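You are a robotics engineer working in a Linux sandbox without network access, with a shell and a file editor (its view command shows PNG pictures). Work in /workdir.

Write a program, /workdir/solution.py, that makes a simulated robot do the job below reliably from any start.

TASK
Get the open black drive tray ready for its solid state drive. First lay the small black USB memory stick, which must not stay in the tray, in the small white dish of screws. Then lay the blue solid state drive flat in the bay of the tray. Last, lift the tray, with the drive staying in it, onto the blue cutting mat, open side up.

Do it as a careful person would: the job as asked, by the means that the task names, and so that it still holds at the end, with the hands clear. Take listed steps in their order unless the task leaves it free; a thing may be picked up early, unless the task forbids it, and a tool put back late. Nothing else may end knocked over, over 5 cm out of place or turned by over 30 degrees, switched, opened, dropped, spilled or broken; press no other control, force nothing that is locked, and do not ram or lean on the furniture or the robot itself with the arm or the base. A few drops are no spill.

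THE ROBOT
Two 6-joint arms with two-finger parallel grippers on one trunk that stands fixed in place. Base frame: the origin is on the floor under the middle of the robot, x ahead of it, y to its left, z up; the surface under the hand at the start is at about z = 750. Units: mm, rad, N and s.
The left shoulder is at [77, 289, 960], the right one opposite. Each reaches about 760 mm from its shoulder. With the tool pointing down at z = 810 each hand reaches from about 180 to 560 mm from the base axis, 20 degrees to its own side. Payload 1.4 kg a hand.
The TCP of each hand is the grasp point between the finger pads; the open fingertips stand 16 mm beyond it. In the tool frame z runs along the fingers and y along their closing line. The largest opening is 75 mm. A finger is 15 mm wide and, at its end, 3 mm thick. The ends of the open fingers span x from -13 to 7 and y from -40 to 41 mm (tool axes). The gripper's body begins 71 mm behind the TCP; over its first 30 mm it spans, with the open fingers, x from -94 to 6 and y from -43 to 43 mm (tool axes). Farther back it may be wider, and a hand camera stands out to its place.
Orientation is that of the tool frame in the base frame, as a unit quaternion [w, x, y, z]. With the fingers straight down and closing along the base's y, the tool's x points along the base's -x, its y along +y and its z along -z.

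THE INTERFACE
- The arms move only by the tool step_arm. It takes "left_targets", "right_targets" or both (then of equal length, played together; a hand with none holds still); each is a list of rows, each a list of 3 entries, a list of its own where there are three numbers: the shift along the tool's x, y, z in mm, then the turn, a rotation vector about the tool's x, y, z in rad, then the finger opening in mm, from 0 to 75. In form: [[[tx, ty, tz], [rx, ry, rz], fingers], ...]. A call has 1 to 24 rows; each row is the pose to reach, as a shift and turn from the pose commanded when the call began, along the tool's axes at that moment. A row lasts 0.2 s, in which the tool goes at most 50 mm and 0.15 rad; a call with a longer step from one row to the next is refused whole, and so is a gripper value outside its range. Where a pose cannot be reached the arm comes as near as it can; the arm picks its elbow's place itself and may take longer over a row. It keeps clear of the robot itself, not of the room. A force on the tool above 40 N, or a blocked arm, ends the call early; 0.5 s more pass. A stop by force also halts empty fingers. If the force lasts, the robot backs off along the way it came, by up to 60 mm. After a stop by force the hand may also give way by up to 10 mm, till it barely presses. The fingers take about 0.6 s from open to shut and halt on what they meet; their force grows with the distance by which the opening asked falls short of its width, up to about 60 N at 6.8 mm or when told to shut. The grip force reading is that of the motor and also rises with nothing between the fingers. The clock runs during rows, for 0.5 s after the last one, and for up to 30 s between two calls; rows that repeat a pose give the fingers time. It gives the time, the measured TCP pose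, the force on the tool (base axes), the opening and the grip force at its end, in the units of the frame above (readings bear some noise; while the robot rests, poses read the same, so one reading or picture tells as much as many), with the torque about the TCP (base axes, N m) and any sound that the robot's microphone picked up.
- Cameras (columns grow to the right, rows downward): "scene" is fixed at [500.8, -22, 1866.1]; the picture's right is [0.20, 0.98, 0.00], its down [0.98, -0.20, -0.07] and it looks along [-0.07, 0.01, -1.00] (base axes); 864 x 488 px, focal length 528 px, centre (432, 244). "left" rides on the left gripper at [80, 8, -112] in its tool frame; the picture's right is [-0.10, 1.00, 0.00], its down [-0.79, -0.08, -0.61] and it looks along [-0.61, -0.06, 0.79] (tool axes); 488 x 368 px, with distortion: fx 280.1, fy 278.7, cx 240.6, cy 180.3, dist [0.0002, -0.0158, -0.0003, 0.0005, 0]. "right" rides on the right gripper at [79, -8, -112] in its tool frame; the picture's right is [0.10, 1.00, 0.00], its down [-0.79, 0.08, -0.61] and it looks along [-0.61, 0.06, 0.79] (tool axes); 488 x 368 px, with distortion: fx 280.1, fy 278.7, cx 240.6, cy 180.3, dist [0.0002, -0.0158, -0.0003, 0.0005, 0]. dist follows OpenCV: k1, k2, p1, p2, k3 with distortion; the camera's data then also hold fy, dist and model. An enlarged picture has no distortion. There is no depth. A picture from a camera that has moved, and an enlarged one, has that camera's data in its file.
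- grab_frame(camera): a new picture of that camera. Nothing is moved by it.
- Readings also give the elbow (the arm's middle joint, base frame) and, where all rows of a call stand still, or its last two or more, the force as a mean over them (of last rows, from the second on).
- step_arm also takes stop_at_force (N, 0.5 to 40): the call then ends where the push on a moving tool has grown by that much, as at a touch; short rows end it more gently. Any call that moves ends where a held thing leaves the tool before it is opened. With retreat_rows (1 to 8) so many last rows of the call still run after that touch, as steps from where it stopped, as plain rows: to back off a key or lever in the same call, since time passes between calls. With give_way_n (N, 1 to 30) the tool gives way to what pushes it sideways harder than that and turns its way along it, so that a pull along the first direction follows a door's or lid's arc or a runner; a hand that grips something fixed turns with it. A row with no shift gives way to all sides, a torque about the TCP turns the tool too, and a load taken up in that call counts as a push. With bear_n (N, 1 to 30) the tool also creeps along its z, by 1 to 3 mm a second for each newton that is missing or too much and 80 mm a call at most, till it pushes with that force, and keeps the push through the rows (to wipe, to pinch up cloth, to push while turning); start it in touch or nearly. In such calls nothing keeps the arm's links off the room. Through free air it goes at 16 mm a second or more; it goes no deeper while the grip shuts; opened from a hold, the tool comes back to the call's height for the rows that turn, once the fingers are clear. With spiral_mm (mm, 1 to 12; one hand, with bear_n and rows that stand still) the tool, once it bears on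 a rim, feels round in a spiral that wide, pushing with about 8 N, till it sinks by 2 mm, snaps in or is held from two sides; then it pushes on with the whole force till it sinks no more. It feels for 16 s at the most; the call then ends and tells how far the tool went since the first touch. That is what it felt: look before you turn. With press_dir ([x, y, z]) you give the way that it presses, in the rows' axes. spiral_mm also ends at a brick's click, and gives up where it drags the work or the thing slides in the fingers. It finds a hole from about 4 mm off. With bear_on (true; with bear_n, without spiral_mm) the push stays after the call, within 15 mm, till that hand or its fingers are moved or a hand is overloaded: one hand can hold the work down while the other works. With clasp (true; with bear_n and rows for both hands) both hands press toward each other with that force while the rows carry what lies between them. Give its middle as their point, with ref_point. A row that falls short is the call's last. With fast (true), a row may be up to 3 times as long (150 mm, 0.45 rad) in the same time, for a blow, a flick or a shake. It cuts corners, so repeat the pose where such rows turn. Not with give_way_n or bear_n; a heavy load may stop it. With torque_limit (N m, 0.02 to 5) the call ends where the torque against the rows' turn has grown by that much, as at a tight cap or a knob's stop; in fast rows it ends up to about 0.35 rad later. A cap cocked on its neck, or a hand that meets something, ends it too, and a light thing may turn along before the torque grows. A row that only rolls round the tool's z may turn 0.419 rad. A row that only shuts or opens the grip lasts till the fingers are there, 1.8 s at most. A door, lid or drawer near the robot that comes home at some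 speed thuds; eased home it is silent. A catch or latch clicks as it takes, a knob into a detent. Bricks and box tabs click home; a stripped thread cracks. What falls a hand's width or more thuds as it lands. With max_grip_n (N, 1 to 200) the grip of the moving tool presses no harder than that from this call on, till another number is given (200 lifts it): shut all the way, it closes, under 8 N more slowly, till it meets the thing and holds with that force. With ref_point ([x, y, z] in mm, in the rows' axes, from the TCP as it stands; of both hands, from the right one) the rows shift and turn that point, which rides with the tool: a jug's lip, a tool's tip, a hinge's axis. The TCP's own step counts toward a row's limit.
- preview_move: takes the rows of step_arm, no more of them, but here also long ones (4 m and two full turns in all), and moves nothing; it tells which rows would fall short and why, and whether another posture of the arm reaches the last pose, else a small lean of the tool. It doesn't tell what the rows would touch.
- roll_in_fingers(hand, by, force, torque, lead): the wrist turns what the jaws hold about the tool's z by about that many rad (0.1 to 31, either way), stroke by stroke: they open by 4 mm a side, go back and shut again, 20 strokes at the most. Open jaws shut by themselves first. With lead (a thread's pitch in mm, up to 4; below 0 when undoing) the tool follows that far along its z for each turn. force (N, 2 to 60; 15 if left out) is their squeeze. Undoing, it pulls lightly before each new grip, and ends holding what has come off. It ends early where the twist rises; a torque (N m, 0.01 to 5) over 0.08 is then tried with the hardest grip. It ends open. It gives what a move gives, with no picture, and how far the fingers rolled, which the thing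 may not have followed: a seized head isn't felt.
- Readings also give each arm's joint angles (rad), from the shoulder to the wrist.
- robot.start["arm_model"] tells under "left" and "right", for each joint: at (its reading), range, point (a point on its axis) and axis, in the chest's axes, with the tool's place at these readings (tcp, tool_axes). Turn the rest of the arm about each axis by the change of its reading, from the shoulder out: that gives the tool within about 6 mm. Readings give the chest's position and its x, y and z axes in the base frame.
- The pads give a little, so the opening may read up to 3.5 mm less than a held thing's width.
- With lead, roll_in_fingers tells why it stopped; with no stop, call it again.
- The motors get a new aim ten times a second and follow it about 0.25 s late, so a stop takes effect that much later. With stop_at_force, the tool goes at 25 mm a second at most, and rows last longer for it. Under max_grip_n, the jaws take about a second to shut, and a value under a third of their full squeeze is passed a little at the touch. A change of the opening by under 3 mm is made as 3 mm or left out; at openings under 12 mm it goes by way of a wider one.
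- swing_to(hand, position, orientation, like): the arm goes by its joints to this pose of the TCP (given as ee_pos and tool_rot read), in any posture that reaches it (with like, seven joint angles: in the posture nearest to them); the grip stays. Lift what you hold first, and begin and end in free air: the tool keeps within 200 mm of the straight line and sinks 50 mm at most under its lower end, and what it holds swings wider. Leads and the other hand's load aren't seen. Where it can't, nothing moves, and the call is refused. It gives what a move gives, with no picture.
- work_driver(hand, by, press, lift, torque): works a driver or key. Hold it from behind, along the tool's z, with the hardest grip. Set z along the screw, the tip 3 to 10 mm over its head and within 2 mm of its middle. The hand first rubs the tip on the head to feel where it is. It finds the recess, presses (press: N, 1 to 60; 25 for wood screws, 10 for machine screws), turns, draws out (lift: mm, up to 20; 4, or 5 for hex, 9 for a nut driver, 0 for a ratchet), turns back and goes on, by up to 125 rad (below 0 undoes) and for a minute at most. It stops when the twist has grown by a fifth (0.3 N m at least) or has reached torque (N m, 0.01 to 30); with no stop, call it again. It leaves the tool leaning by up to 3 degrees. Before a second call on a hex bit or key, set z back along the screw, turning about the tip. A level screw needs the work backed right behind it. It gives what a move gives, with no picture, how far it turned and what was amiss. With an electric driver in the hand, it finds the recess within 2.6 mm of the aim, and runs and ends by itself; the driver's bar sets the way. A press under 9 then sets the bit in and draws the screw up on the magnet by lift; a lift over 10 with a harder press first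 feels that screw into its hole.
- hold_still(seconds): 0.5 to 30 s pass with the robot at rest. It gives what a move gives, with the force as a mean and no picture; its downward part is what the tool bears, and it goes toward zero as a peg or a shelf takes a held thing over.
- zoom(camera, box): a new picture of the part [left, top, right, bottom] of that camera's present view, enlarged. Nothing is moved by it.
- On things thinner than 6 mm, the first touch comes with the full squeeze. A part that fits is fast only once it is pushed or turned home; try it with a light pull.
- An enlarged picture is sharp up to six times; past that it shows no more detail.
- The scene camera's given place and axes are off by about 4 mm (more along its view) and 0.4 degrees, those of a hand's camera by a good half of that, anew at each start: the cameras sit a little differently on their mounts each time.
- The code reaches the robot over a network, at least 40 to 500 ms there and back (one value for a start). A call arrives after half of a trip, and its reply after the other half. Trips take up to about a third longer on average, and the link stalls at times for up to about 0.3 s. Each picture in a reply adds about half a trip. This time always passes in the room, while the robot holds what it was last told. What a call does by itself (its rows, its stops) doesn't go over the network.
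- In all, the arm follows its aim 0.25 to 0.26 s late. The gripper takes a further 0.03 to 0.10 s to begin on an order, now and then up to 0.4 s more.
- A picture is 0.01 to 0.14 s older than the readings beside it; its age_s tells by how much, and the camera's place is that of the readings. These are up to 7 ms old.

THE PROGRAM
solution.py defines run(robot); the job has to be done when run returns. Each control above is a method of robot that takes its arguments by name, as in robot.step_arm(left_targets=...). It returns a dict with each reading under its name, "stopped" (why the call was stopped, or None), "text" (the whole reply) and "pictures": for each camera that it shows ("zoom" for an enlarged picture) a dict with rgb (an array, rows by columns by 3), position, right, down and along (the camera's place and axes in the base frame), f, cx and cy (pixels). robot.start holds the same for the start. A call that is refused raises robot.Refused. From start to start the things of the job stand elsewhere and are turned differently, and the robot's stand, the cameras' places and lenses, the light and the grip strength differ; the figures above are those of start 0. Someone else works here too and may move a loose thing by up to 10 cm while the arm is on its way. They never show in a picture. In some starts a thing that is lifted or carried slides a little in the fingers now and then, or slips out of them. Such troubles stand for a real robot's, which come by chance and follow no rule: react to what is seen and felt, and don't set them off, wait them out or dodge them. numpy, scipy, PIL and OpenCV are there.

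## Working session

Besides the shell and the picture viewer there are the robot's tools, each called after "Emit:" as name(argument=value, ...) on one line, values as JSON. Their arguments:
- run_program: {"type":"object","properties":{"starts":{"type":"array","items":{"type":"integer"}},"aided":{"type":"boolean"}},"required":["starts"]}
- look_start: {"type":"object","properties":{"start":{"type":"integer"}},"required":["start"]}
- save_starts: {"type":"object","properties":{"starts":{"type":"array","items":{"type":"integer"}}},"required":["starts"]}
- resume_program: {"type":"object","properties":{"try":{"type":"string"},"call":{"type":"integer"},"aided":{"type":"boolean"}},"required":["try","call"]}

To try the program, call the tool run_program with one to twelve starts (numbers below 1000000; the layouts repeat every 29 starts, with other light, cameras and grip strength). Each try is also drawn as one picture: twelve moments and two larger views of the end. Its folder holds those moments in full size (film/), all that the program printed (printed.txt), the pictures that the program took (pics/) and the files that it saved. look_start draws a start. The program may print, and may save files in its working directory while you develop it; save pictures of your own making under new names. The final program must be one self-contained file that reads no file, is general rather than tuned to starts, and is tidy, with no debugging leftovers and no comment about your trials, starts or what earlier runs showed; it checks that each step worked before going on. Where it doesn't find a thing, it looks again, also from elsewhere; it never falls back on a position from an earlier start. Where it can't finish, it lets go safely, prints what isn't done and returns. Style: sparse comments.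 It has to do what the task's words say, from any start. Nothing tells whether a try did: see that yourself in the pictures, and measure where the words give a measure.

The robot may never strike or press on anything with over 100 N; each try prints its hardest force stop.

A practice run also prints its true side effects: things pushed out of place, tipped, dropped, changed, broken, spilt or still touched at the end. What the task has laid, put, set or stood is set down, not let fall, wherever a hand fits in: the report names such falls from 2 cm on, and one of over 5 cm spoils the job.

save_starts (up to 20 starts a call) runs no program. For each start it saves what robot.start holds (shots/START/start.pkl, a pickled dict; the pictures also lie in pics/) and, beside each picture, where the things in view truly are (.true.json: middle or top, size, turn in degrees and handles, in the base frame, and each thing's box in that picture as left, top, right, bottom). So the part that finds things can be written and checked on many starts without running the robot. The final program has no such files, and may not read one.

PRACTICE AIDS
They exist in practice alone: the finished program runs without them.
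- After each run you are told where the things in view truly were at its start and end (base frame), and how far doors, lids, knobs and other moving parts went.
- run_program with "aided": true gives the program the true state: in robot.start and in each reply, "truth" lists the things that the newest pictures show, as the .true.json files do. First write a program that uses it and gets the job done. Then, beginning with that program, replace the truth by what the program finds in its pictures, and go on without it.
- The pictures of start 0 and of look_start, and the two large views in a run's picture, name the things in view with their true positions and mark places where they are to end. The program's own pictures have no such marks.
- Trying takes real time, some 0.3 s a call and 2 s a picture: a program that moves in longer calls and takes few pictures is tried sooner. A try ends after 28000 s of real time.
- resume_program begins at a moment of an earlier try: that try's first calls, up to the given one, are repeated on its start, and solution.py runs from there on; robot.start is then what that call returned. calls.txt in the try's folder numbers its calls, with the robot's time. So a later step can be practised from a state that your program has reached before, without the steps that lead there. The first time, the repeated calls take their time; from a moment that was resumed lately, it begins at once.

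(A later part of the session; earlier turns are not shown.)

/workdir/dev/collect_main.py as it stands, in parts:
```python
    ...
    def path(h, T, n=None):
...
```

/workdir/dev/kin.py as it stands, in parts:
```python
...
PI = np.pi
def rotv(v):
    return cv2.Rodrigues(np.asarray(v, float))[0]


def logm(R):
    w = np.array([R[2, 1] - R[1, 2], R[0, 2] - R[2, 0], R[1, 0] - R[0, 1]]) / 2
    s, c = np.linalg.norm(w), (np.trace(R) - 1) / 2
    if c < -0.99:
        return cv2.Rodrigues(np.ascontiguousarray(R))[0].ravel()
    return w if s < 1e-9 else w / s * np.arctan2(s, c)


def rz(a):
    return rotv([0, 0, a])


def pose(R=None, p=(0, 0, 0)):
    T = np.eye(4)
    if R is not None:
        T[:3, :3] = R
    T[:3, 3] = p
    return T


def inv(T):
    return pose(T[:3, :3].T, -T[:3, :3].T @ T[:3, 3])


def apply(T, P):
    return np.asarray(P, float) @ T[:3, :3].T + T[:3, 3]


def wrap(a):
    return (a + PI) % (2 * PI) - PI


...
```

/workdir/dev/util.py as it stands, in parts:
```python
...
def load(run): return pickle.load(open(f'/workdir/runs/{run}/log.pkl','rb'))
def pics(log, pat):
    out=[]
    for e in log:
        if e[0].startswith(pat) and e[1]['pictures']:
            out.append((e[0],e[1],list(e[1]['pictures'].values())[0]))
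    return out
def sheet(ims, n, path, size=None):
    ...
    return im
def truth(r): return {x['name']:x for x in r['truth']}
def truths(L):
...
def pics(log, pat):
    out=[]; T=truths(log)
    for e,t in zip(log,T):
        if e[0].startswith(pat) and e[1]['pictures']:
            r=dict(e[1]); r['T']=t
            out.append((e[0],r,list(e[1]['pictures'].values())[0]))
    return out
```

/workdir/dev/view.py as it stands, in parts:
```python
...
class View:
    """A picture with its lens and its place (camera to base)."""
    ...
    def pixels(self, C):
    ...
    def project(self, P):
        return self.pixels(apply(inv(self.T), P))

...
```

View /workdir/dev/a.png

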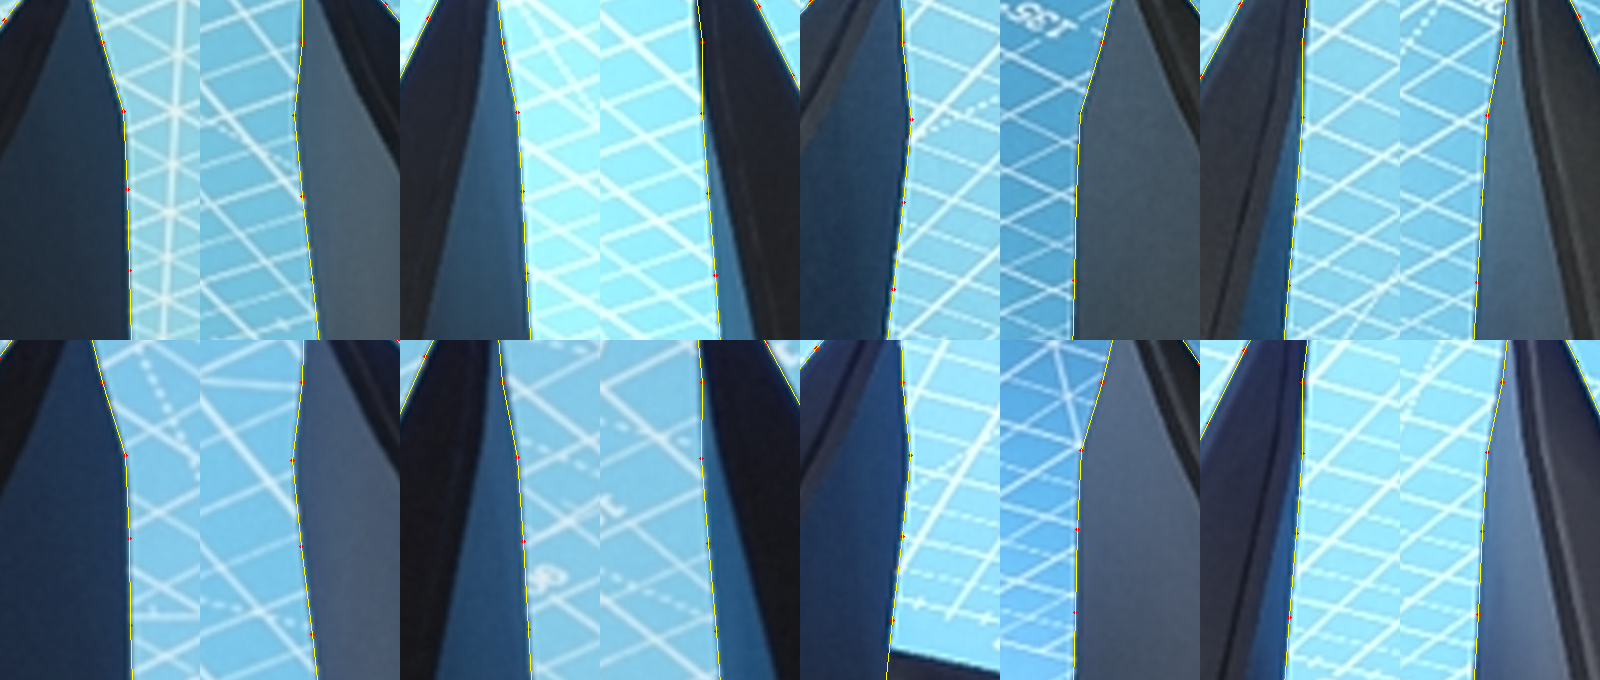

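```bash
cd /workdir; cat > dev/shapes.py <<'E'
from view import *


def line(a, b, z, step=4.0):
    """Edge samples (point, normal) from a to b; the normal points to the right of the way."""
    a, b = np.array(a, float), np.array(b, float)
    length = np.linalg.norm(b - a)
    n = max(1, int(round(length / step)))
    d = (b - a) / length
    return np.array([[*(a + (b - a) * (k + 0.5) / n), z, d[1], -d[0], 0] for k in range(n)])


def ring(x0, x1, y0, y1, z, r=0.0, step=4.0):
    """Samples round a rectangle with rounded corners; the normals point outward."""
    gap = max(r, 1.0)
    parts = []
    if x1 - x0 > 2 * gap + 1:
        parts += [line((x0 + gap, y0), (x1 - gap, y0), z, step), line((x1 - gap, y1), (x0 + gap, y1), z, step)]
    if y1 - y0 > 2 * gap + 1:
        parts += [line((x1, y0 + gap), (x1, y1 - gap), z, step), line((x0, y1 - gap), (x0, y0 + gap), z, step)]
    if r:
        n = max(1, int(round(r * PI / 2 / step)))
        for k, (x, y) in enumerate([(x1 - r, y1 - r), (x0 + r, y1 - r), (x0 + r, y0 + r), (x1 - r, y0 + r)]):
            for a in (k + (np.arange(n) + 0.5) / n) * PI / 2:
                parts.append([[x + r * np.cos(a), y + r * np.sin(a), z, np.cos(a), np.sin(a), 0]])
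    return np.vstack(parts)


class Shape:
    """Edges of a thing that stands on z = 0.

    Each group is (samples, sign, channel): sign 1 is brighter inside, -1 darker, 0 either.
    Solids are boxes that hide edges; levels are the heights whose edges serve the first search.
    """

    def __init__(self, size, groups, solids, levels, period=2 * PI):
        self.size, self.solids, self.levels, self.period = np.array(size, float), np.array(solids, float), levels, period
        samples = np.vstack([g[0] for g in groups])
        self.P, self.N = samples[:, :3], samples[:, 3:]
        self.D = np.cross([0, 0, 1.0], self.N)
        self.group = np.concatenate([np.full(len(g[0]), k) for k, g in enumerate(groups)])
        self.sign = np.array([g[1] for g in groups])[self.group]
        self.channel = np.array([g[2] for g in groups])[self.group]
        self.corners = np.array([[x / 2, y / 2, z] for x in (-1, 1) for y in (-1, 1) for z in (0, 1)]) * self.size

    def seen_from(self, eye):
        seen = np.ones(len(self.P), bool)
        ray = eye - self.P
        ray[np.abs(ray) < 1e-6] = 1e-6
        for box in self.solids:
            a, b = (box[0::2] + 0.25 - self.P) / ray, (box[1::2] - 0.25 - self.P) / ray
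            seen &= np.maximum(np.minimum(a, b).max(1), 0) > np.maximum(a, b).min(1)
        return seen


GREY, BLUE, TINT = 0, 1, 2
FLOOR, RIM = 5.0, 31.0
TRAY = Shape((189, 106, RIM), [
    (line((-88, -53), (59, -53), RIM), 1, GREY), (line((59, 53), (-88, 53), RIM), 1, GREY),
    (line((59, -51.2), (-88, -51.2), RIM), 1, GREY), (line((-88, 51.2), (59, 51.2), RIM), 1, GREY),
    (line((-94.5, 52), (-94.5, -52), RIM), 1, GREY), (line((-93, -50), (-93, 50), RIM), 1, GREY),
    (line((60, 50), (60, -50), RIM, 3), 1, GREY), (line((94.5, -52), (94.5, 52), RIM, 3), 0, GREY),
    (line((60, -53), (94, -53), RIM, 3), 0, GREY), (line((94, 53), (60, 53), RIM, 3), 0, GREY),
    (ring(-78, -42, -23, 23, FLOOR, 12, 3), 0, GREY), (ring(-7, 29, -23, 23, FLOOR, 12, 3), 0, GREY)],
    [(-88, 60, -53, -51.2, 0, RIM), (-88, 60, 51.2, 53, 0, RIM), (-94.5, -93, -53, 53, 0, RIM),
     (60, 94.5, -53, 53, 0, RIM)], (RIM, FLOOR))
DRIVE = Shape((100, 70, 7), [
    (ring(-50, 50, -35, 35, 7, 0, 3), 1, BLUE), (ring(-43, 37, -28, 28, 7, 0, 3), 1, GREY)], [], (7,))
DISH = Shape((90, 64, 13), [
    (ring(-45, 45, -32, 32, 13, 11, 3), 1, GREY), (ring(-43, 43, -30, 30, 13, 9, 3), -1, GREY),
    (ring(-45, 45, -32, 32, 0, 11, 3), 1, GREY)], [(-45, 45, -22, 22, 0, 13), (-35, 35, -32, 32, 0, 13),
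    (-41.7, 41.7, -28.7, 28.7, 0, 13)], (13,), PI)
STICK = Shape((58, 18, 9), [
    (ring(-29, 15.5, -8.6, 8.6, 7, 3, 2)[:, :], 0, GREY), (ring(15.5, 29, -6, 6, 6.7, 0, 1.5), 0, GREY)], [], (7,))
E
cat > dev/track.py <<'E'
from shapes import *


def channels(view):
    if not hasattr(view, 'layers'):
        rgb = view.rgb.astype(np.float32)
        grey = rgb @ np.float32([0.35, 0.5, 0.15])
        tint = (rgb[..., 2] - rgb[..., 1]) / (rgb[..., 2] + rgb[..., 1] + 30)
        view.layers = [np.log(grey + 25), np.log(rgb[..., 2] + 25), 2 * tint]
    return view.layers


def free_pixels(view, hulls):
    """Mask of the pixels that none of these convex bodies (points in the base frame) covers."""
    mask = np.ones((view.h, view.w), np.uint8)
    for P in hulls:
        cv2.fillConvexPoly(mask, cv2.convexHull(np.round(view.project(P)).astype(np.int32)), 0)
    mask[[0, -1]] = mask[:, [0, -1]] = 0
    return cv2.erode(mask, np.ones((7, 7), np.uint8))


def search(view, shape, F, reach, yaws, free, count=5, cell=2.0, blur=0.8):
    """Likely poses of a shape that stands on frame F's plane within reach (x, y) of its origin."""
    half = int(np.hypot(*shape.size[:2]) / 2 / cell) + 2
    nx, ny = (int(r / cell) + half for r in reach)
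    xs, ys = ((np.arange(3 * (2 * n + 1)) - 3 * n - 1) * cell / 3 for n in (nx, ny))
    fields = []
    for z in shape.levels:
        plan = view.plan(cv2.GaussianBlur(channels(view)[shape.channel[0]], (0, 0), 0.8), F, xs, ys, z)
        gx, gy = cv2.Sobel(plan, -1, 1, 0) / 8, cv2.Sobel(plan, -1, 0, 1) / 8
        weight = cv2.erode(view.plan(free, F, xs, ys, z), None) / (gx * gx + gy * gy + (0.012 * cell) ** 2)
        for part in ((gx * gx - gy * gy) * weight, 2 * gx * gy * weight):
            part = cv2.resize(part.astype(np.float32), (2 * nx + 1, 2 * ny + 1), interpolation=cv2.INTER_AREA)
            fields.append(cv2.GaussianBlur(part, (0, 0), blur))
    fields = np.dstack(fields)
    best, best_yaw = None, None
    peaks = []
    for yaw in yaws:
        R = rz(yaw)
        P, N = shape.P @ R.T, shape.N @ R.T
        template = np.zeros((2 * half + 1, 2 * half + 1, fields.shape[2]), np.float32)
        for k, z in enumerate(shape.levels):
            use = np.abs(P[:, 2] - z) < 1
            i, j = np.round(P[use, :2].T / cell).astype(int) + half
            np.add.at(template, (j, i, 2 * k), N[use, 0] ** 2 - N[use, 1] ** 2)
            np.add.at(template, (j, i, 2 * k + 1), 2 * N[use, 0] * N[use, 1])
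        score = cv2.matchTemplate(fields, template, cv2.TM_CCORR) / len(P)
        for _ in range(3):
            _, top, _, (i, j) = cv2.minMaxLoc(score)
            peaks.append((top, (i + half - nx) * cell, (j + half - ny) * cell, yaw))
            cv2.circle(score, (i, j), int(8 / cell), -1, -1)
    found = []
    for peak in sorted(peaks, reverse=True):
        if all(np.hypot(peak[1] - o[1], peak[2] - o[2]) > 7 or abs(wrap(peak[3] - o[3])) > 0.15 for o in found):
            found.append(peak)
            if len(found) == count:
                break
    return [F @ pose(rz(yaw), (x, y, 0)) for _, x, y, yaw in found]


def edge_offsets(view, uv, normal, sign, channel, span):
    """For each sample: how far along its normal the likeliest edge lies (pixels), and its strength."""
    step = max(0.5, span / 10)
    t = np.arange(-int(span / step) - 4, int(span / step) + 5) * step
    along = normal[:, ::-1] * [1, -1]
    profile = np.zeros((len(uv), len(t)), np.float32)
    for c in np.unique(channel):
        use = channel == c
        for s in (-2, -1, 0, 1, 2):
            Q = ((uv + along * s)[use, None] + normal[use, None] * t[:, None]).astype(np.float32)
            profile[use] += cv2.remap(channels(view)[c], Q[..., 0], Q[..., 1], cv2.INTER_LINEAR,
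                                      borderMode=cv2.BORDER_REPLICATE) / 5
    slope = np.gradient(cv2.GaussianBlur(profile, (0, 1), max(0.6 / step, 0.6)), step, axis=1)
    slope = np.where(sign[:, None] == 0, np.abs(slope), np.maximum(-slope * sign[:, None], 0))
    left, mid, right, t = slope[:, 2:-4], slope[:, 3:-3], slope[:, 4:-2], t[3:-3]
    merit = np.sqrt(mid) * ((mid >= left) & (mid > right)) * np.exp(-(t / span) ** 2)
    i, k = np.arange(len(uv)), merit.argmax(1)
    a, b, c = left[i, k], mid[i, k], right[i, k]
    offset = t[k] + step * np.clip((a - c) / np.minimum(2 * (a - 2 * b + c), -1e-9), -0.5, 0.5)
    return offset, b * b / (b * b + 0.02 ** 2) * (merit[i, k] > 0)


def fit(view, shape, T, free, slack, spans=(7, 5, 4, 3, 2, 1.5, 1, 0.8), prior=None):
    """Moves a pose until the shape's edges lie on the picture's.

    slack is the expected error along and about the shape's own axes; spans are search widths in mm.
    Returns the pose, the share of the visible edges that were found, and the share of edges in view.
    """
    prior = T if prior is None else prior
    slack = np.array(slack, float)
    quality, share = 0.0, 0.0
    for span in spans:
        C = inv(view.T) @ T
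        seen = shape.seen_from(inv(C)[:3, 3])
        uv = view.pixels(apply(C, shape.P))
        i, j = np.clip(np.round(uv).astype(int), 0, [view.w - 1, view.h - 1]).T
        use = seen & (free[j, i] > 0)
        if use.sum() < 15:
            return T, 0.0, 0.0
        P, uv = shape.P[use], uv[use]
        J = np.stack([view.pixels(apply(C, P + e * 0.1)) - uv for e in np.eye(3)], -1) * 10
        normal = np.einsum('nij,nj->ni', J, shape.D[use])[:, ::-1] * [1, -1]
        normal *= (np.sign(np.einsum('ni,nij,nj->n', normal, J, shape.N[use])) / np.linalg.norm(normal, axis=1))[:, None]
        g = np.einsum('ni,nij->nj', normal, J)
        A = np.hstack([g, np.cross(P, g)])
        width = max(2.0, span * view.f[0] / C[2, 3])
        offset, strength = edge_offsets(view, uv, normal, shape.sign[use], shape.channel[use], width)
        E = inv(T) @ prior
        pull = np.r_[E[:3, 3], logm(E[:3, :3])]
        x = np.zeros(6)
        for scale in np.array([0.8, 0.5, 0.35, 0.25, 0.25]) * width:
            w = strength / (1 + ((offset - A @ x) / scale) ** 2) ** 2 / (6 * scale) ** 2
            x = np.linalg.solve((A.T * w) @ A + np.diag(slack ** -2), (A.T * w) @ offset + pull / slack ** 2)
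        T = T @ pose(rotv(x[3:]), x[:3])
        quality = np.mean(strength * np.exp(-((offset - A @ x) / max(1.0, 0.35 * width)) ** 2))
        share = use.sum() / seen.sum()
        fit.debug = (use, uv, normal, offset - A @ x, strength, g, A)
    return T, quality, share
E
cat >> dev/util.py <<'E'
def draw(view, shape, T, scale=1, gamma=0.8):
    from view import inv
    im=(255*(view.rgb/255)**gamma).astype(np.uint8)
    im=cv2.resize(im,None,fx=scale,fy=scale,interpolation=cv2.INTER_CUBIC)
    C=inv(view.T)@T; seen=shape.seen_from(inv(C)[:3,3])
    from view import apply
    for u in view.pixels(apply(C,shape.P[seen])):
        cv2.circle(im,tuple(int(round(a*16)) for a in ((u+.5)*scale-.5)),12,(255,0,0),-1,cv2.LINE_AA,4)
    return im
def tpose(t):
    from view import pose,rz
    return pose(rz(np.radians(t['yaw'])),t['centre'][:2]+[t['foot_top_z'][0]])
E
cat > dev/t1.py <<'E'
import sys,time; sys.path.insert(0,'/workdir/dev')
from util import *
from track import *
nom=pickle.load(open('dev/nom.pkl','rb'))
def hulls(v,h,gap=75):
    Tt=v.T@inv(nom[h]); out=[]
    for sg in(-1,1):
        for part in ([(-6,0,18),(9,0,18),(9,5,18),(-27,0,-12),(9,0,-12),(9,10,-12)],[(-27,0,-12),(9,0,-12),(9,10,-12),(-50,0,-71),(9,0,-71),(9,36,-71)]):
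            out.append(apply(Tt,[(x,sg*(gap/2+y+(2 if y else -3)),z) for x,y,z in part]))
    return out
ims=[]; res=[]
for s in range(1,7):
    L=load(f'004_start{s}')
    for pat,nm,shape in (('sz:encl','enclosure tray',TRAY),('zoom:bay','enclosure tray',TRAY),('zoom:stick','enclosure tray',TRAY),('zoom:ssd','solid state drive',DRIVE),('zoom:dish','screw dish',DISH)):
        for tag,r,p in pics(L,pat):
            v=View(p); Tt=tpose(r['T'][nm]); h=tag.split(':')[-1]
            hand=h in nom
            free=free_pixels(v,hulls(v,h) if hand else [])
            t0=time.time()
            F=pose(None,Tt[:3,3]); y=np.radians(r['T'][nm]['yaw'])
            yaws=(y+np.arange(-.3,.31,.05)) if hand else np.arange(0,2*PI,.05)
            c=search(v,shape,F,(50,50),yaws,free,count=4,blur=1.2 if hand else .8)
            t1=time.time()
            fs=[fit(v,shape,T,free,(10,10,10,.07,.07,.1) if hand else (10,10,4,.005,.005,.1)) for T in c]
            k=int(np.argmax([f[1] for f in fs])); T,q,sh=fs[k]
            E=inv(Tt)@T
            print(s,tag[:16].ljust(16),k,'q',np.array([f[1] for f in fs]),'sh %.2f'%sh,E[:3,3].round(1),np.degrees(logm(E[:3,:3])).round(1),'%.2f %.2f'%(t1-t0,time.time()-t1))
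            res.append((s,tag,nm,v,free,T,q))
pickle.dump(res,open('dev/fits.pkl','wb'))
E
python3 dev/t1.py
```

```text
1 sz:enclosure tra 0 q [0.88 0.57 0.55 0.5 ] sh 1.00 [-2.   5.   0.9] [ 0.  -0.  -0.2] 0.61 0.07
1 sz:enclosure tra 0 q [0.79 0.53 0.51 0.53] sh 1.00 [-1.9  4.7 -0.2] [ 0.  -0.  -0.2] 0.61 0.07
1 zoom:bay:left    0 q [0.67 0.57 0.46 0.67] sh 0.84 [ 7.  -0.4 -5.6] [ 1.2 -0.4  0.3] 0.12 0.06
1 zoom:bay:left    0 q [0.6  0.28 0.17 0.22] sh 0.55 [ 4.4  0.1 -4.3] [ 1.3 -0.1 -0. ] 0.11 0.05
1 zoom:stick:right 0 q [0.73 0.32 0.45 0.19] sh 0.86 [-10.8  -8.1   2.4] [-1.1  1.4 -4.5] 0.11 0.06
1 zoom:stick:right 0 q [0.62 0.5  0.48 0.24] sh 0.69 [-9.7 -8.1  2.3] [-1.2  1.4 -4.5] 0.11 0.06
1 zoom:ssd:left    0 q [0.97 0.63 0.97 0.63] sh 1.00 [ 3.7 -0.5 -5.1] [-0.2 -2.   0.6] 0.04 0.04
1 zoom:ssd:left    0 q [0. 0. 0. 0.] sh 0.00 [ 46.  -35.9   0. ] [ 0.   0.  17.2] 0.04 0.00
1 zoom:dish:right  0 q [0.69 0.22 0.16 0.16] sh 1.00 [-2.5  9.7  0.4] [ 1.   0.  -4.3] 0.03 0.05
1 zoom:dish:right  0 q [0.69 0.42 0.2  0.17] sh 1.00 [-1.3  5.6  0.4] [ 1.  -0.2 -4.2] 0.03 0.05
2 sz:enclosure tra 0 q [0.77 0.56 0.47 0.44] sh 1.00 [-6.4 -0.1 -0.7] [ 0.  -0.  -0.3] 0.60 0.06
2 sz:enclosure tra 0 q [0.77 0.39 0.36 0.41] sh 1.00 [-6.8 -0.1 -1.4] [ 0.   0.  -0.3] 0.60 0.07
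2 zoom:bay:left    0 q [0.76 0.24 0.44 0.49] sh 0.88 [ 0.3 -0.3  3.1] [-0.1 -2.   1.4] 0.11 0.06
2 zoom:bay:left    2 q [0.66 0.26 0.66 0.27] sh 0.53 [ 1.4 -2.7  2.9] [-0.3 -2.2  1.4] 0.12 0.05
2 zoom:stick:right 0 q [0.79 0.73 0.66 0.31] sh 0.85 [ 8.  -2.2  4.7] [-1.2 -1.8 -0.3] 0.13 0.06
2 zoom:stick:right 0 q [0.67 0.51 0.54 0.32] sh 0.67 [ 6.8 -0.2  5. ] [-0.  -1.4 -0.4] 0.12 0.06
2 zoom:ssd:left    0 q [0.98 0.65 0.63 0.15] sh 1.00 [-2.9 -0.7  2.2] [-0.5 -0.3  1. ] 0.03 0.04
2 zoom:ssd:left    0 q [0.95 0.63 0.68 0.64] sh 1.00 [-2.9 -2.   1.5] [-0.7 -0.5  0.8] 0.04 0.04
2 zoom:dish:right  0 q [0.79 0.2  0.18 0.46] sh 1.00 [3.2 7.9 3.4] [ 0.6 -1.  -0.6] 0.04 0.06
2 zoom:dish:right  0 q [0.7  0.7  0.17 0.16] sh 1.00 [1.9 5.1 2.7] [ 0.8 -0.9 -0.4] 0.03 0.04
3 sz:enclosure tra 0 q [0.6  0.37 0.31 0.42] sh 1.00 [ 3.8  6.1 -1.9] [ 0.  0. -1.] 0.65 0.06
3 sz:enclosure tra 0 q [0.34 0.22 0.22 0.24] sh 1.00 [ 4.2  6.2 -0.7] [ 0.  -0.  -0.6] 0.63 0.07
3 zoom:bay:left    0 q [0.76 0.48 0.6  0.49] sh 0.95 [4.6 1.1 0.8] [ 0.2 -1.2 -2.8] 0.13 0.06
3 zoom:bay:left    0 q [0.65 0.49 0.3  0.24] sh 0.51 [6.6 1.  1.4] [ 0.1 -1.5 -3.1] 0.12 0.05
3 zoom:stick:right 1 q [0.67 0.67 0.41 0.28] sh 0.88 [2.1 4.8 5.5] [ 1.3 -0.4 -0.5] 0.13 0.07
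3 zoom:stick:right 0 q [0.58 0.42 0.58 0.21] sh 0.71 [1.8 4.5 4.7] [ 1.2 -0.7 -0.9] 0.11 0.06
3 zoom:ssd:left    0 q [0.97 0.64 0.63 0.65] sh 1.00 [ 1.6 -0.   1.4] [ 0.1 -0.1 -2.2] 0.03 0.04
3 zoom:ssd:left    0 q [0.94 0.66 0.66 0.16] sh 1.00 [ 0.6 -2.1  1. ] [ 0.2  0.  -2.2] 0.04 0.04
3 zoom:dish:right  0 q [0.77 0.45 0.2  0.42] sh 1.00 [ 1.4 -7.1  1. ] [-0.9  0.6 -0.3] 0.03 0.05
3 zoom:dish:right  0 q [0.69 0.18 0.2  0.68] sh 0.96 [ 0.5 -4.6  0.8] [-0.8  0.5 -0.4] 0.04 0.04
4 sz:enclosure tra 0 q [0.84 0.56 0.51 0.5 ] sh 1.00 [13.4 -6.2 -1.2] [ 0.  -0.   0.1] 0.66 0.06
4 sz:enclosure tra 0 q [0.72 0.47 0.4  0.71] sh 0.99 [13.4 -6.3 -1.6] [-0.  -0.  -0.1] 0.62 0.07
4 zoom:bay:left    0 q [0.59 0.4  0.19 0.5 ] sh 0.88 [ 2.4  6.1 -1.4] [0.3 1.8 1.7] 0.12 0.06
4 zoom:bay:left    0 q [0.45 0.26 0.3  0.18] sh 0.56 [ 0.8  6.5 -0.9] [1.2 2.  1. ] 0.12 0.05
4 zoom:stick:right 0 q [0.69 0.4  0.21 0.37] sh 0.86 [-13.1  -1.1  -1.4] [1.5 3.  1.6] 0.12 0.06
4 zoom:stick:right 0 q [0.61 0.37 0.4  0.18] sh 0.72 [-9.1 -2.3 -0.8] [2.  1.3 1.7] 0.12 0.05
4 zoom:ssd:left    0 q [0.95 0.62 0.59 0.95] sh 1.00 [-5.  -4.4 -0.8] [-1.4  0.8  1.1] 0.03 0.04
4 zoom:ssd:left    0 q [0.94 0.6  0.66 0.6 ] sh 0.98 [-3.6 -3.5 -1.1] [-1.7  0.8  0.9] 0.03 0.04
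4 zoom:dish:right  0 q [0.62 0.33 0.18 0.15] sh 1.00 [-5.1 -7.6  0.6] [-1.3  1.2  1.6] 0.03 0.04
4 zoom:dish:right  0 q [0.71 0.16 0.42 0.15] sh 1.00 [-4.3 -4.3  0.1] [-1.4  1.1  1.3] 0.03 0.05
5 sz:enclosure tra 0 q [0.87 0.59 0.58 0.57] sh 1.00 [ 1.4 -5.1  1.7] [-0.   0.  -0.2] 0.63 0.06
5 sz:enclosure tra 0 q [0.76 0.52 0.55 0.52] sh 1.00 [ 1.3 -5.   1.9] [-0.   0.  -0.3] 0.62 0.07
5 zoom:bay:left    0 q [0.75 0.5  0.34 0.34] sh 0.89 [19.2  7.9  5.4] [ 2.1 -2.2  0.4] 0.13 0.06
5 zoom:bay:left    0 q [0.61 0.25 0.22 0.31] sh 0.61 [21.4  3.3  3.1] [ 0.2 -2.5  0.2] 0.12 0.05
5 zoom:stick:right 0 q [0.8  0.46 0.39 0.15] sh 0.87 [-14.3  -8.1   3. ] [-0.7  2.1  2.8] 0.12 0.06
5 zoom:stick:right 0 q [0.69 0.47 0.46 0.43] sh 0.72 [-10.8  -5.9   2.8] [0.6 1.7 2.5] 0.12 0.06
5 zoom:ssd:left    0 q [0.94 0.56 0.71 0.59] sh 1.00 [-14.7   9.3   3.1] [-0.2  3.2  0.6] 0.04 0.04
5 zoom:ssd:left    0 q [0.79 0.71 0.54 0.44] sh 0.67 [-10.8  12.4  -0.2] [ 0.5 -0.3  0.2] 0.03 0.03
5 zoom:dish:right  0 q [0.67 0.66 0.17 0.13] sh 1.00 [ 4.3 -3.2  2.6] [-0.5 -0.5  3.2] 0.03 0.05
5 zoom:dish:right  0 q [0.69 0.68 0.44 0.15] sh 1.00 [ 5.1 -1.6  1.3] [-0.8 -0.3  3.4] 0.03 0.05
6 sz:enclosure tra 0 q [0.83 0.63 0.59 0.53] sh 1.00 [0.8 2.5 0.4] [ 0.   0.  -0.2] 0.63 0.06
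6 sz:enclosure tra 0 q [0.77 0.39 0.59 0.57] sh 1.00 [0.8 2.6 0.3] [ 0.  -0.  -0.2] 0.62 0.07
6 zoom:bay:left    0 q [0.52 0.23 0.18 0.28] sh 0.88 [-11.5 -26.7   8.8] [-0.4 -2.4  0.2] 0.11 0.06
6 zoom:bay:left    0 q [0.57 0.24 0.41 0.16] sh 0.57 [-10.8 -21.9  10.1] [-1.6 -0.5  0.8] 0.11 0.05
6 zoom:stick:right 0 q [0.75 0.53 0.43 0.27] sh 0.89 [-2.4 -9.4 -1.5] [-2.3  0.9  0.5] 0.12 0.06
6 zoom:stick:right 0 q [0.69 0.21 0.55 0.48] sh 0.74 [ 0.2 -6.7  0.4] [-1.5  1.6  0.7] 0.12 0.06
6 zoom:ssd:left    1 q [0.52 0.91 0.19 0.4 ] sh 1.00 [ 6.6 -1.7  7.6] [-1.3 -3.5  0.7] 0.04 0.04
6 zoom:ssd:left    1 q [0.43 0.83 0.46 0.14] sh 0.58 [-2.8  3.2  7.8] [-0.7 -2.  -0. ] 0.04 0.04
6 zoom:dish:right  0 q [0.58 0.47 0.18 0.16] sh 1.00 [-2.7  0.7 -3.4] [-0.2  1.6  0.7] 0.03 0.05
6 zoom:dish:right  0 q [0.6  0.16 0.38 0.42] sh 1.00 [ 0.6  0.9 -2.8] [-0.5  1.   0.7] 0.03 0.05
```

```bash
cd /workdir; cat > dev/t2.py <<'E'
import sys,time; sys.path.insert(0,'/workdir/dev')
from util import *
from track import *
res=pickle.load(open('dev/fits.pkl','rb'))
s,tag,nm,v,free,T,q=res[7]; print(v.T,v.f,v.c,free.mean(),v.rgb.shape); print(res[6][3].T)
for name,shape in (('enclosure tray',TRAY),('solid state drive',DRIVE),('screw dish',DISH)):
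    G=shape.group.max()+1
    tot=np.zeros(4*G)
    for it in range(4):
        H=np.zeros((4*G,4*G)); b=np.zeros(4*G); st=np.zeros(G); cnt=np.zeros(G)
        for s,tag,nm,v,free,T,q in res:
            if nm!=name or q<0.4: continue
            hand=not tag.startswith('sz')
            sl=np.array((10,10,10,.07,.07,.1) if hand else (10,10,3,.005,.005,.1))
            T,q,sh=fit(v,shape,T,free,sl,spans=(1.5,1,1))
            use,uv,normal,r,strength,g,A=fit.debug
            gi=shape.group[use]; B=np.zeros((len(r),4*G)); i=np.arange(len(r))
            B[i,4*gi]=(g*shape.N[use]).sum(1); B[i,4*gi+1]=g[:,2]
            ringy=np.array([np.ptp(shape.N[shape.group==k],axis=0).max()>1 for k in range(G)])[gi]
            B[i,4*gi+2]=g[:,0]*ringy; B[i,4*gi+3]=g[:,1]*ringy
            w=strength/(1+(r/1.0)**2)**2
            Hp=np.linalg.inv((A.T*w)@A+np.diag(sl**-2.)*4); X=(B.T*w)@A
            H+=(B.T*w)@B-X@Hp@X.T; b+=(B.T*w)@r-X@Hp@((A.T*w)@r)
            np.add.at(st,gi,strength*np.exp(-r**2)); np.add.at(cnt,gi,1)
        lam=30*np.ones(4*G)
        d=np.linalg.solve(H+np.diag(lam),b-lam*tot); tot+=d; d=d.reshape(G,4)[shape.group]
        shape.P+=shape.N*d[:,:1]+d[:,[2,3,1]]
    print(name); print(np.c_[tot.reshape(G,4),st/cnt])
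ims=[draw(r[3],TRAY,fit(r[3],TRAY,r[5],r[4],(10,10,10,.07,.07,.1),spans=(1.5,1))[0],1.6) for r in res if r[2]=='enclosure tray' and r[0] in(4,6) and 'zoom' in r[1]]
sheet([ims[k] for k in (0,2,4,7)],2,'dev/a.png')
E
python3 dev/t2.py
```

```text
[[  0.06   0.78   0.62 302.7 ]
 [  1.    -0.05  -0.03 330.8 ]
 [  0.01   0.62  -0.78 913.8 ]
 [  0.     0.     0.     1.  ]] [423.5 423.5] [238.4 278.3] 0.770816807685528 (372, 488, 3)
[[  0.06   0.78   0.62 277.5 ]
 [  1.    -0.05  -0.03 329.4 ]
 [  0.01   0.62  -0.78 989.1 ]
 [  0.     0.     0.     1.  ]]
enclosure tray
[[-0.11 -0.42  0.    0.    0.69]
 [-0.16 -0.35  0.    0.    0.94]
 [ 0.01 -0.61  0.    0.    0.91]
 [ 0.25 -0.77  0.    0.    0.88]
 [ 0.14  0.41  0.    0.    0.68]
 [-0.17  0.36  0.    0.    0.92]
 [-0.18  0.36  0.    0.    0.92]
 [-0.14  0.41  0.    0.    0.83]
 [-0.11  0.23  0.    0.    0.74]
 [-0.31  0.25  0.    0.    0.88]
 [ 0.11  0.08  0.22  0.24  0.74]
 [ 0.1   0.03  0.05  0.25  0.74]]
solid state drive
[[ 0.03 -0.18  0.01  0.    0.97]
 [ 0.1   0.18 -0.01 -0.    0.96]]
screw dish
[[-0.41 -0.    0.01 -0.01  0.83]
 [-0.15 -0.26  0.03 -0.02  0.71]
 [-0.31  0.27 -0.03  0.03  0.44]]
```

View /workdir/dev/a.png

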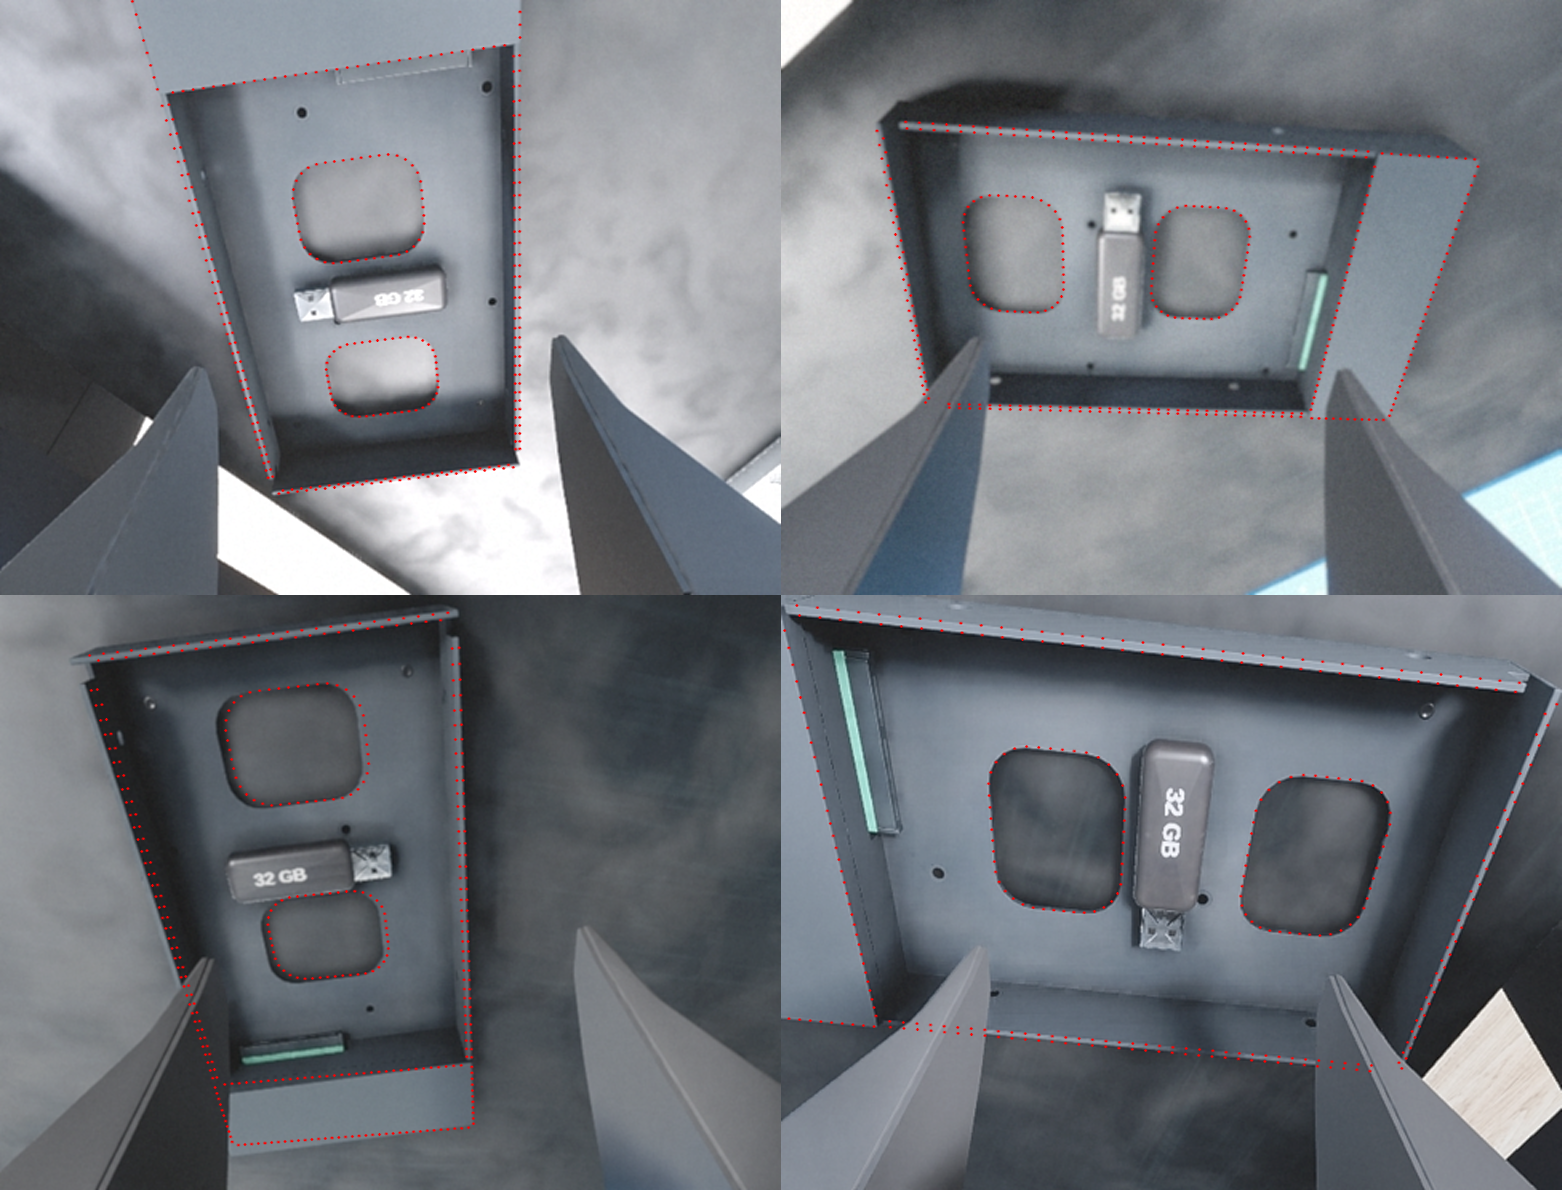

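```bash
cd /workdir; cat > dev/t3.py <<'E'
import sys,time; sys.path.insert(0,'/workdir/dev')
from util import *
from track import *
res=pickle.load(open('dev/fits.pkl','rb'))
s,tag,nm,v,free,T,q=res[7]
L=load('004_start1'); r=pics(L,'zoom:ssd')[1][1]; print(r['T'][nm], T)
Tt=tpose(r['T'][nm]); print(fit(v,DRIVE,Tt,free,(10,10,10,.07,.07,.1))[1:])
print(v.project(Tt[:3,3]), [np.isnan(c).sum() for c in channels(v)])
print([c[:3,3] for c in search(v,DRIVE,pose(None,Tt[:3,3]),(50,50),np.radians(-178)+np.arange(-.3,.31,.05),free)])
print([ (t['name'],t.get('centre')) for e in L for t in e[1]['truth'] if t['name']==nm][::3])
E
python3 dev/t3.py
```

```text
{'name': 'solid state drive', 'centre': [775.0, 400.0, 753.0], 'size': [100.0, 70.0, 7.0], 'yaw': -83.0, 'tilt': 0, 'foot_top_z': [750.0, 757.0]} [[  0.41   0.91   0.   745.  ]
 [ -0.91   0.41   0.   350.  ]
 [  0.     0.     1.   750.  ]
 [  0.     0.     0.     1.  ]]
(0.0, 0.0)
[336.42 545.95] [np.int64(0), np.int64(0), np.int64(0)]
[array([745., 350., 750.]), array([745., 350., 750.]), array([745., 350., 750.]), array([745., 350., 750.]), array([735., 350., 750.])]
[('solid state drive', [381.0, 328.0, 753.0]), ('solid state drive', [381.0, 328.0, 753.0]), ('solid state drive', [381.0, 328.0, 753.0]), ('solid state drive', [381.0, 328.0, 753.0]), ('solid state drive', [381.0, 328.0, 753.0]), ('solid state drive', [381.0, 328.0, 753.0]), ('solid state drive', [381.0, 328.0, 753.0]), ('solid state drive', [775.0, 400.0, 753.0]), ('solid state drive', [381.0, 328.0, 753.0]), ('solid state drive', [381.0, 328.0, 753.0]), ('solid state drive', [381.0, 328.0, 753.0]), ('solid state drive', [381.0, 328.0, 753.0]), ('solid state drive', [381.0, 328.0, 753.0]), ('solid state drive', [381.0, 328.0, 753.0]), ('solid state drive',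 [381.0, 328.0, 753.0]), ('solid state drive', [381.0, 328.0, 753.0]), ('solid state drive', [381.0, 328.0, 753.0]), ('solid state drive', [381.0, 328.0, 753.0]), ('solid state drive', [381.0, 328.0, 753.0]), ('solid state drive', [381.0, 328.0, 753.0])]
```

```bash
cd /workdir; python3 - <<'E'
s=open('dev/util.py').read()
s=s.replace("def truth(r): return {x['name']:x for x in r['truth']}","def truth(r): return {x['name']:x for x in r.get('truth',[]) if not (x['name']=='solid state drive' and x['centre'][0]>700 and x['centre'][1]>250)}")
open('dev/util.py','w').write(s)
s=open('dev/track.py').read()
s=s[:s.index('def edge_offsets')]+'''def edge_offsets(view, uv, normal, sign, channel, span, keep=4):
    """For each sample: how far along its normal the strongest edges lie (pixels), and their strengths."""
    step = 0.5 if span < 8 else 1.0
    t = np.arange(-int(span / step) - 4, int(span / step) + 5) * step
    along = normal[:, ::-1] * [1, -1]
    profile = np.zeros((len(uv), len(t)), np.float32)
    for c in np.unique(channel):
        use = channel == c
        for s in (-2, -1, 0, 1, 2):
            Q = ((uv + along * s)[use, None] + normal[use, None] * t[:, None]).astype(np.float32)
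            profile[use] += cv2.remap(channels(view)[c], Q[..., 0], Q[..., 1], cv2.INTER_LINEAR,
                                      borderMode=cv2.BORDER_REPLICATE) / 5
    slope = np.gradient(cv2.GaussianBlur(profile, (0, 1), 0.7 / step), step, axis=1)
    slope = np.where(sign[:, None] == 0, np.abs(slope), np.maximum(-slope * sign[:, None], 0))
    left, mid, right, t = slope[:, 2:-4], slope[:, 3:-3], slope[:, 4:-2], t[3:-3]
    peak = mid * ((mid >= left) & (mid > right))
    offset = t + step * np.clip((left - right) / np.minimum(2 * (left - 2 * mid + right), -1e-9), -0.5, 0.5)
    order = np.argsort(-peak, axis=1)[:, :keep]
    peak, offset = np.take_along_axis(peak, order, 1), np.take_along_axis(offset, order, 1)
    return offset, peak ** 2 / (peak ** 2 + 0.015 ** 2) * np.sqrt(peak / (peak[:, :1] + 1e-6))


def solve_edges(A, offset, strength, slack, pull, width, starts):
    """The step x for which most samples meet an edge (A x = offset), sought from several guesses."""
    stiff = np.diag(slack ** -2)
    spread = np.linalg.cholesky(np.linalg.inv(A.T @ A / len(A) * 6 / (0.4 * width) ** 2 + stiff))
    x = np.random.default_rng(0).normal(size=(starts, A.shape[1])) @ spread.T
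    x[0] = 0
    for sigma in np.geomspace(max(0.25 * width, 1.0), 0.9, 9):
        w = strength * np.exp(-0.5 * ((offset - (x @ A.T)[..., None]) / sigma) ** 2)
        w /= (w.sum(-1, keepdims=True) + 0.3) * (2.5 * sigma) ** 2
        H = (A.T * w.sum(-1)[:, None]) @ A + stiff
        x = np.linalg.solve(H, ((w * offset).sum(-1) @ A + stiff @ pull)[..., None])[..., 0]
    met = (strength * np.exp(-0.5 * ((offset - (x @ A.T)[..., None]) / 1.2) ** 2)).max(-1).mean(-1)
    k = np.argmax(met - 0.003 * (((x - pull) / slack) ** 2).sum(1))
    return x[k], met[k]


def fit(view, shape, T, free, slack, spans=(9, 4, 2, 1.5)):
    """Moves a pose until the shape's edges lie on the picture's.

    slack is the expected error along and about the shape's own axes; spans are search widths in mm.
    Returns the pose, the share of the visible edges that were found, and the share of edges in view.
    """
    prior, slack = T, np.array(slack, float)
    quality, share = 0.0, 0.0
    for span in spans:
        C = inv(view.T) @ T
        seen = shape.seen_from(inv(C)[:3, 3])
        uv = view.pixels(apply(C, shape.P))
        i, j = np.clip(np.round(uv).astype(int), 0, [view.w - 1, view.h - 1]).T
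        use = seen & (free[j, i] > 0)
        if use.sum() < 15:
            return T, 0.0, 0.0
        P, uv = shape.P[use], uv[use]
        J = np.stack([view.pixels(apply(C, P + e * 0.1)) - uv for e in np.eye(3)], -1) * 10
        normal = np.einsum('nij,nj->ni', J, shape.D[use])[:, ::-1] * [1, -1]
        outward = np.sign(np.einsum('ni,nij,nj->n', normal, J, shape.N[use]))
        normal *= (outward / (np.linalg.norm(normal, axis=1) + 1e-9))[:, None]
        g = np.einsum('ni,nij->nj', normal, J)
        A = np.hstack([g, np.cross(P, g)])
        width = max(3.0, span * view.f[0] / C[2, 3])
        offset, strength = edge_offsets(view, uv, normal, shape.sign[use], shape.channel[use], width)
        E = inv(T) @ prior
        x, quality = solve_edges(A, offset, strength, slack, np.r_[E[:3, 3], logm(E[:3, :3])], width,
                                 24 if span > 3 else 1)
        T = T @ pose(rotv(x[3:]), x[:3])
        share = use.sum() / seen.sum()
        r = offset - (A @ x)[:, None]; k = (strength * np.exp(-r * r / 3)).argmax(1); n = np.arange(len(r))  # DEV
        fit.debug = (use, uv, normal, r[n, k], strength[n, k], g, A)  # DEV
    return T, quality, share
'''
open('dev/track.py','w').write(s)
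s=open('dev/shapes.py').read()
s=s[:s.index('TRAY = ')]+'''TRAY = Shape((189, 106, RIM), [
    (line((-88, -52.8), (59, -52.8), RIM - 0.6), 1, GREY), (line((59, 52.8), (-88, 52.8), RIM - 0.6), 1, GREY),
    (line((59, -51.1), (-88, -51.1), RIM - 0.6), 1, GREY), (line((-88, 51.1), (59, 51.1), RIM - 0.6), 1, GREY),
    (line((-94.7, 52), (-94.7, -52), RIM + 0.4), 1, GREY), (line((-93.2, -50), (-93.2, 50), RIM + 0.4), 1, GREY),
    (line((60.1, 50), (60.1, -50), RIM + 0.4, 3), 1, GREY), (line((94.3, -52), (94.3, 52), RIM + 0.4, 3), 0, GREY),
    (line((60, -52.8), (94, -52.8), RIM + 0.4, 3), 0, GREY), (line((94, 52.8), (60, 52.8), RIM + 0.4, 3), 0, GREY),
    (ring(-78, -42, -23, 23, FLOOR, 12, 3), 0, GREY), (ring(-7, 29, -23, 23, FLOOR, 12, 3), 0, GREY)],
    [(-88, 60, -52.8, -51.1, 0, RIM - 0.6), (-88, 60, 51.1, 52.8, 0, RIM - 0.6), (-94.7, -93.2, -53, 53, 0, RIM),
     (60.1, 94.3, -52.8, 52.8, 0, RIM)], (RIM, FLOOR))
DRIVE = Shape((100, 70, 7), [
    (ring(-50, 50, -35, 35, 6.8, 0, 3), 1, BLUE), (ring(-43.1, 37.1, -28.1, 28.1, 7.1, 0, 3), 1, GREY)], [], (7,))
DISH = Shape((90, 64, 13), [
    (ring(-44.6, 44.6, -31.6, 31.6, 13, 10.5, 3), 1, GREY), (ring(-42.9, 42.9, -29.9, 29.9, 12.8, 9, 3), -1, GREY)],
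    [], (13,), PI)
STICK = Shape((58, 18, 9), [
    (ring(-29, 15.5, -8.6, 8.6, 7, 3, 2)[:, :], 0, GREY), (ring(15.5, 29, -6, 6, 6.7, 0, 1.5), 0, GREY)], [], (7,))
'''
open('dev/shapes.py','w').write(s)
E
python3 dev/t1.py > dev/t1.txt; sed -i '/res\[7\]/d' dev/t2.py; python3 dev/t2.py
cat > dev/t4.py <<'E'
import sys,time; sys.path.insert(0,'/workdir/dev')
from util import *
from track import *
res=pickle.load(open('dev/fits.pkl','rb'))
rng=np.random.default_rng(1)
SH={'enclosure tray':TRAY,'solid state drive':DRIVE,'screw dish':DISH}
out={}
for s,tag,nm,v,free,T,q in res:
    if tag.startswith('sz'): continue
    row=[]
    for k in range(4):
        ax=rng.normal(size=3); ax*=np.radians(5)/np.linalg.norm(ax)
        G=T@pose(rotv(ax),rng.normal(size=3)*[12,12,6])
        c=search(v,SH[nm],G,(45,45),np.arange(-.2,.21,.05),free,count=3,blur=1.2)
        fs=[fit(v,SH[nm],X,free,(10,10,10,.07,.07,.1)) for X in c]
        X,q2,sh=max(fs,key=lambda f:f[1]); E=inv(T)@X
        row.append((np.linalg.norm(E[:3,3]),np.degrees(np.linalg.norm(logm(E[:3,:3]))),q2))
    row=np.array(row); out.setdefault(tag,[]).append(row)
    if row[:,0].max()>1 or row[:,1].max()>0.7: print(s,tag,'%.2f'%q,row.T.tolist() and row.T.round(2).tolist())
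for k,r in out.items(): r=np.vstack(r); print(k,np.median(r,0),r[:,2].min())
E
time python3 dev/t4.py
```

```text
enclosure tray
[[ 0.09 -0.21  0.    0.    0.72]
 [-0.06 -0.43  0.    0.    0.8 ]
 [-0.11 -0.36  0.    0.    0.95]
 [ 0.14 -0.38  0.    0.    0.92]
 [-0.05  0.23  0.    0.    0.7 ]
 [ 0.03  0.2   0.    0.    0.93]
 [ 0.06  0.15  0.    0.    0.98]
 [-0.12  0.29  0.    0.    0.89]
 [-0.05  0.17  0.    0.    0.88]
 [-0.17  0.12  0.    0.    0.87]
 [ 0.11  0.14  0.15  0.27  0.79]
 [ 0.11  0.09 -0.05  0.25  0.78]]
solid state drive
[[ 0.07 -0.01  0.    0.    0.98]
 [ 0.04  0.01 -0.   -0.    0.98]]
screw dish
[[-0.37  0.06 -0.01  0.01  0.89]
 [-0.38 -0.06  0.01 -0.01  0.73]]
6 zoom:stick:right 0.90 [[0.02, 4.9, 0.02, 0.01], [0.03, 2.48, 0.07, 0.02], [0.9, 0.71, 0.9, 0.9]]
6 zoom:ssd:left 0.97 [[0.16, 0.05, 0.13, 0.07], [0.68, 0.81, 0.6, 0.22], [0.97, 0.97, 0.97, 0.97]]
6 zoom:ssd:left 0.98 [[0.84, 0.75, 0.21, 0.77], [1.75, 1.29, 0.48, 1.38], [0.98, 0.98, 0.98, 0.98]]
zoom:bay:left [0.03 0.07 0.79] 0.6476658650758553
zoom:stick:right [0.02 0.05 0.83] 0.7133068841699031
zoom:ssd:left [0.04 0.24 0.99] 0.9700786059296996
zoom:dish:right [0.08 0.22 0.91] 0.7039798217840604
real	0m23.428s
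user	0m21.291s
sys	0m2.475s
```

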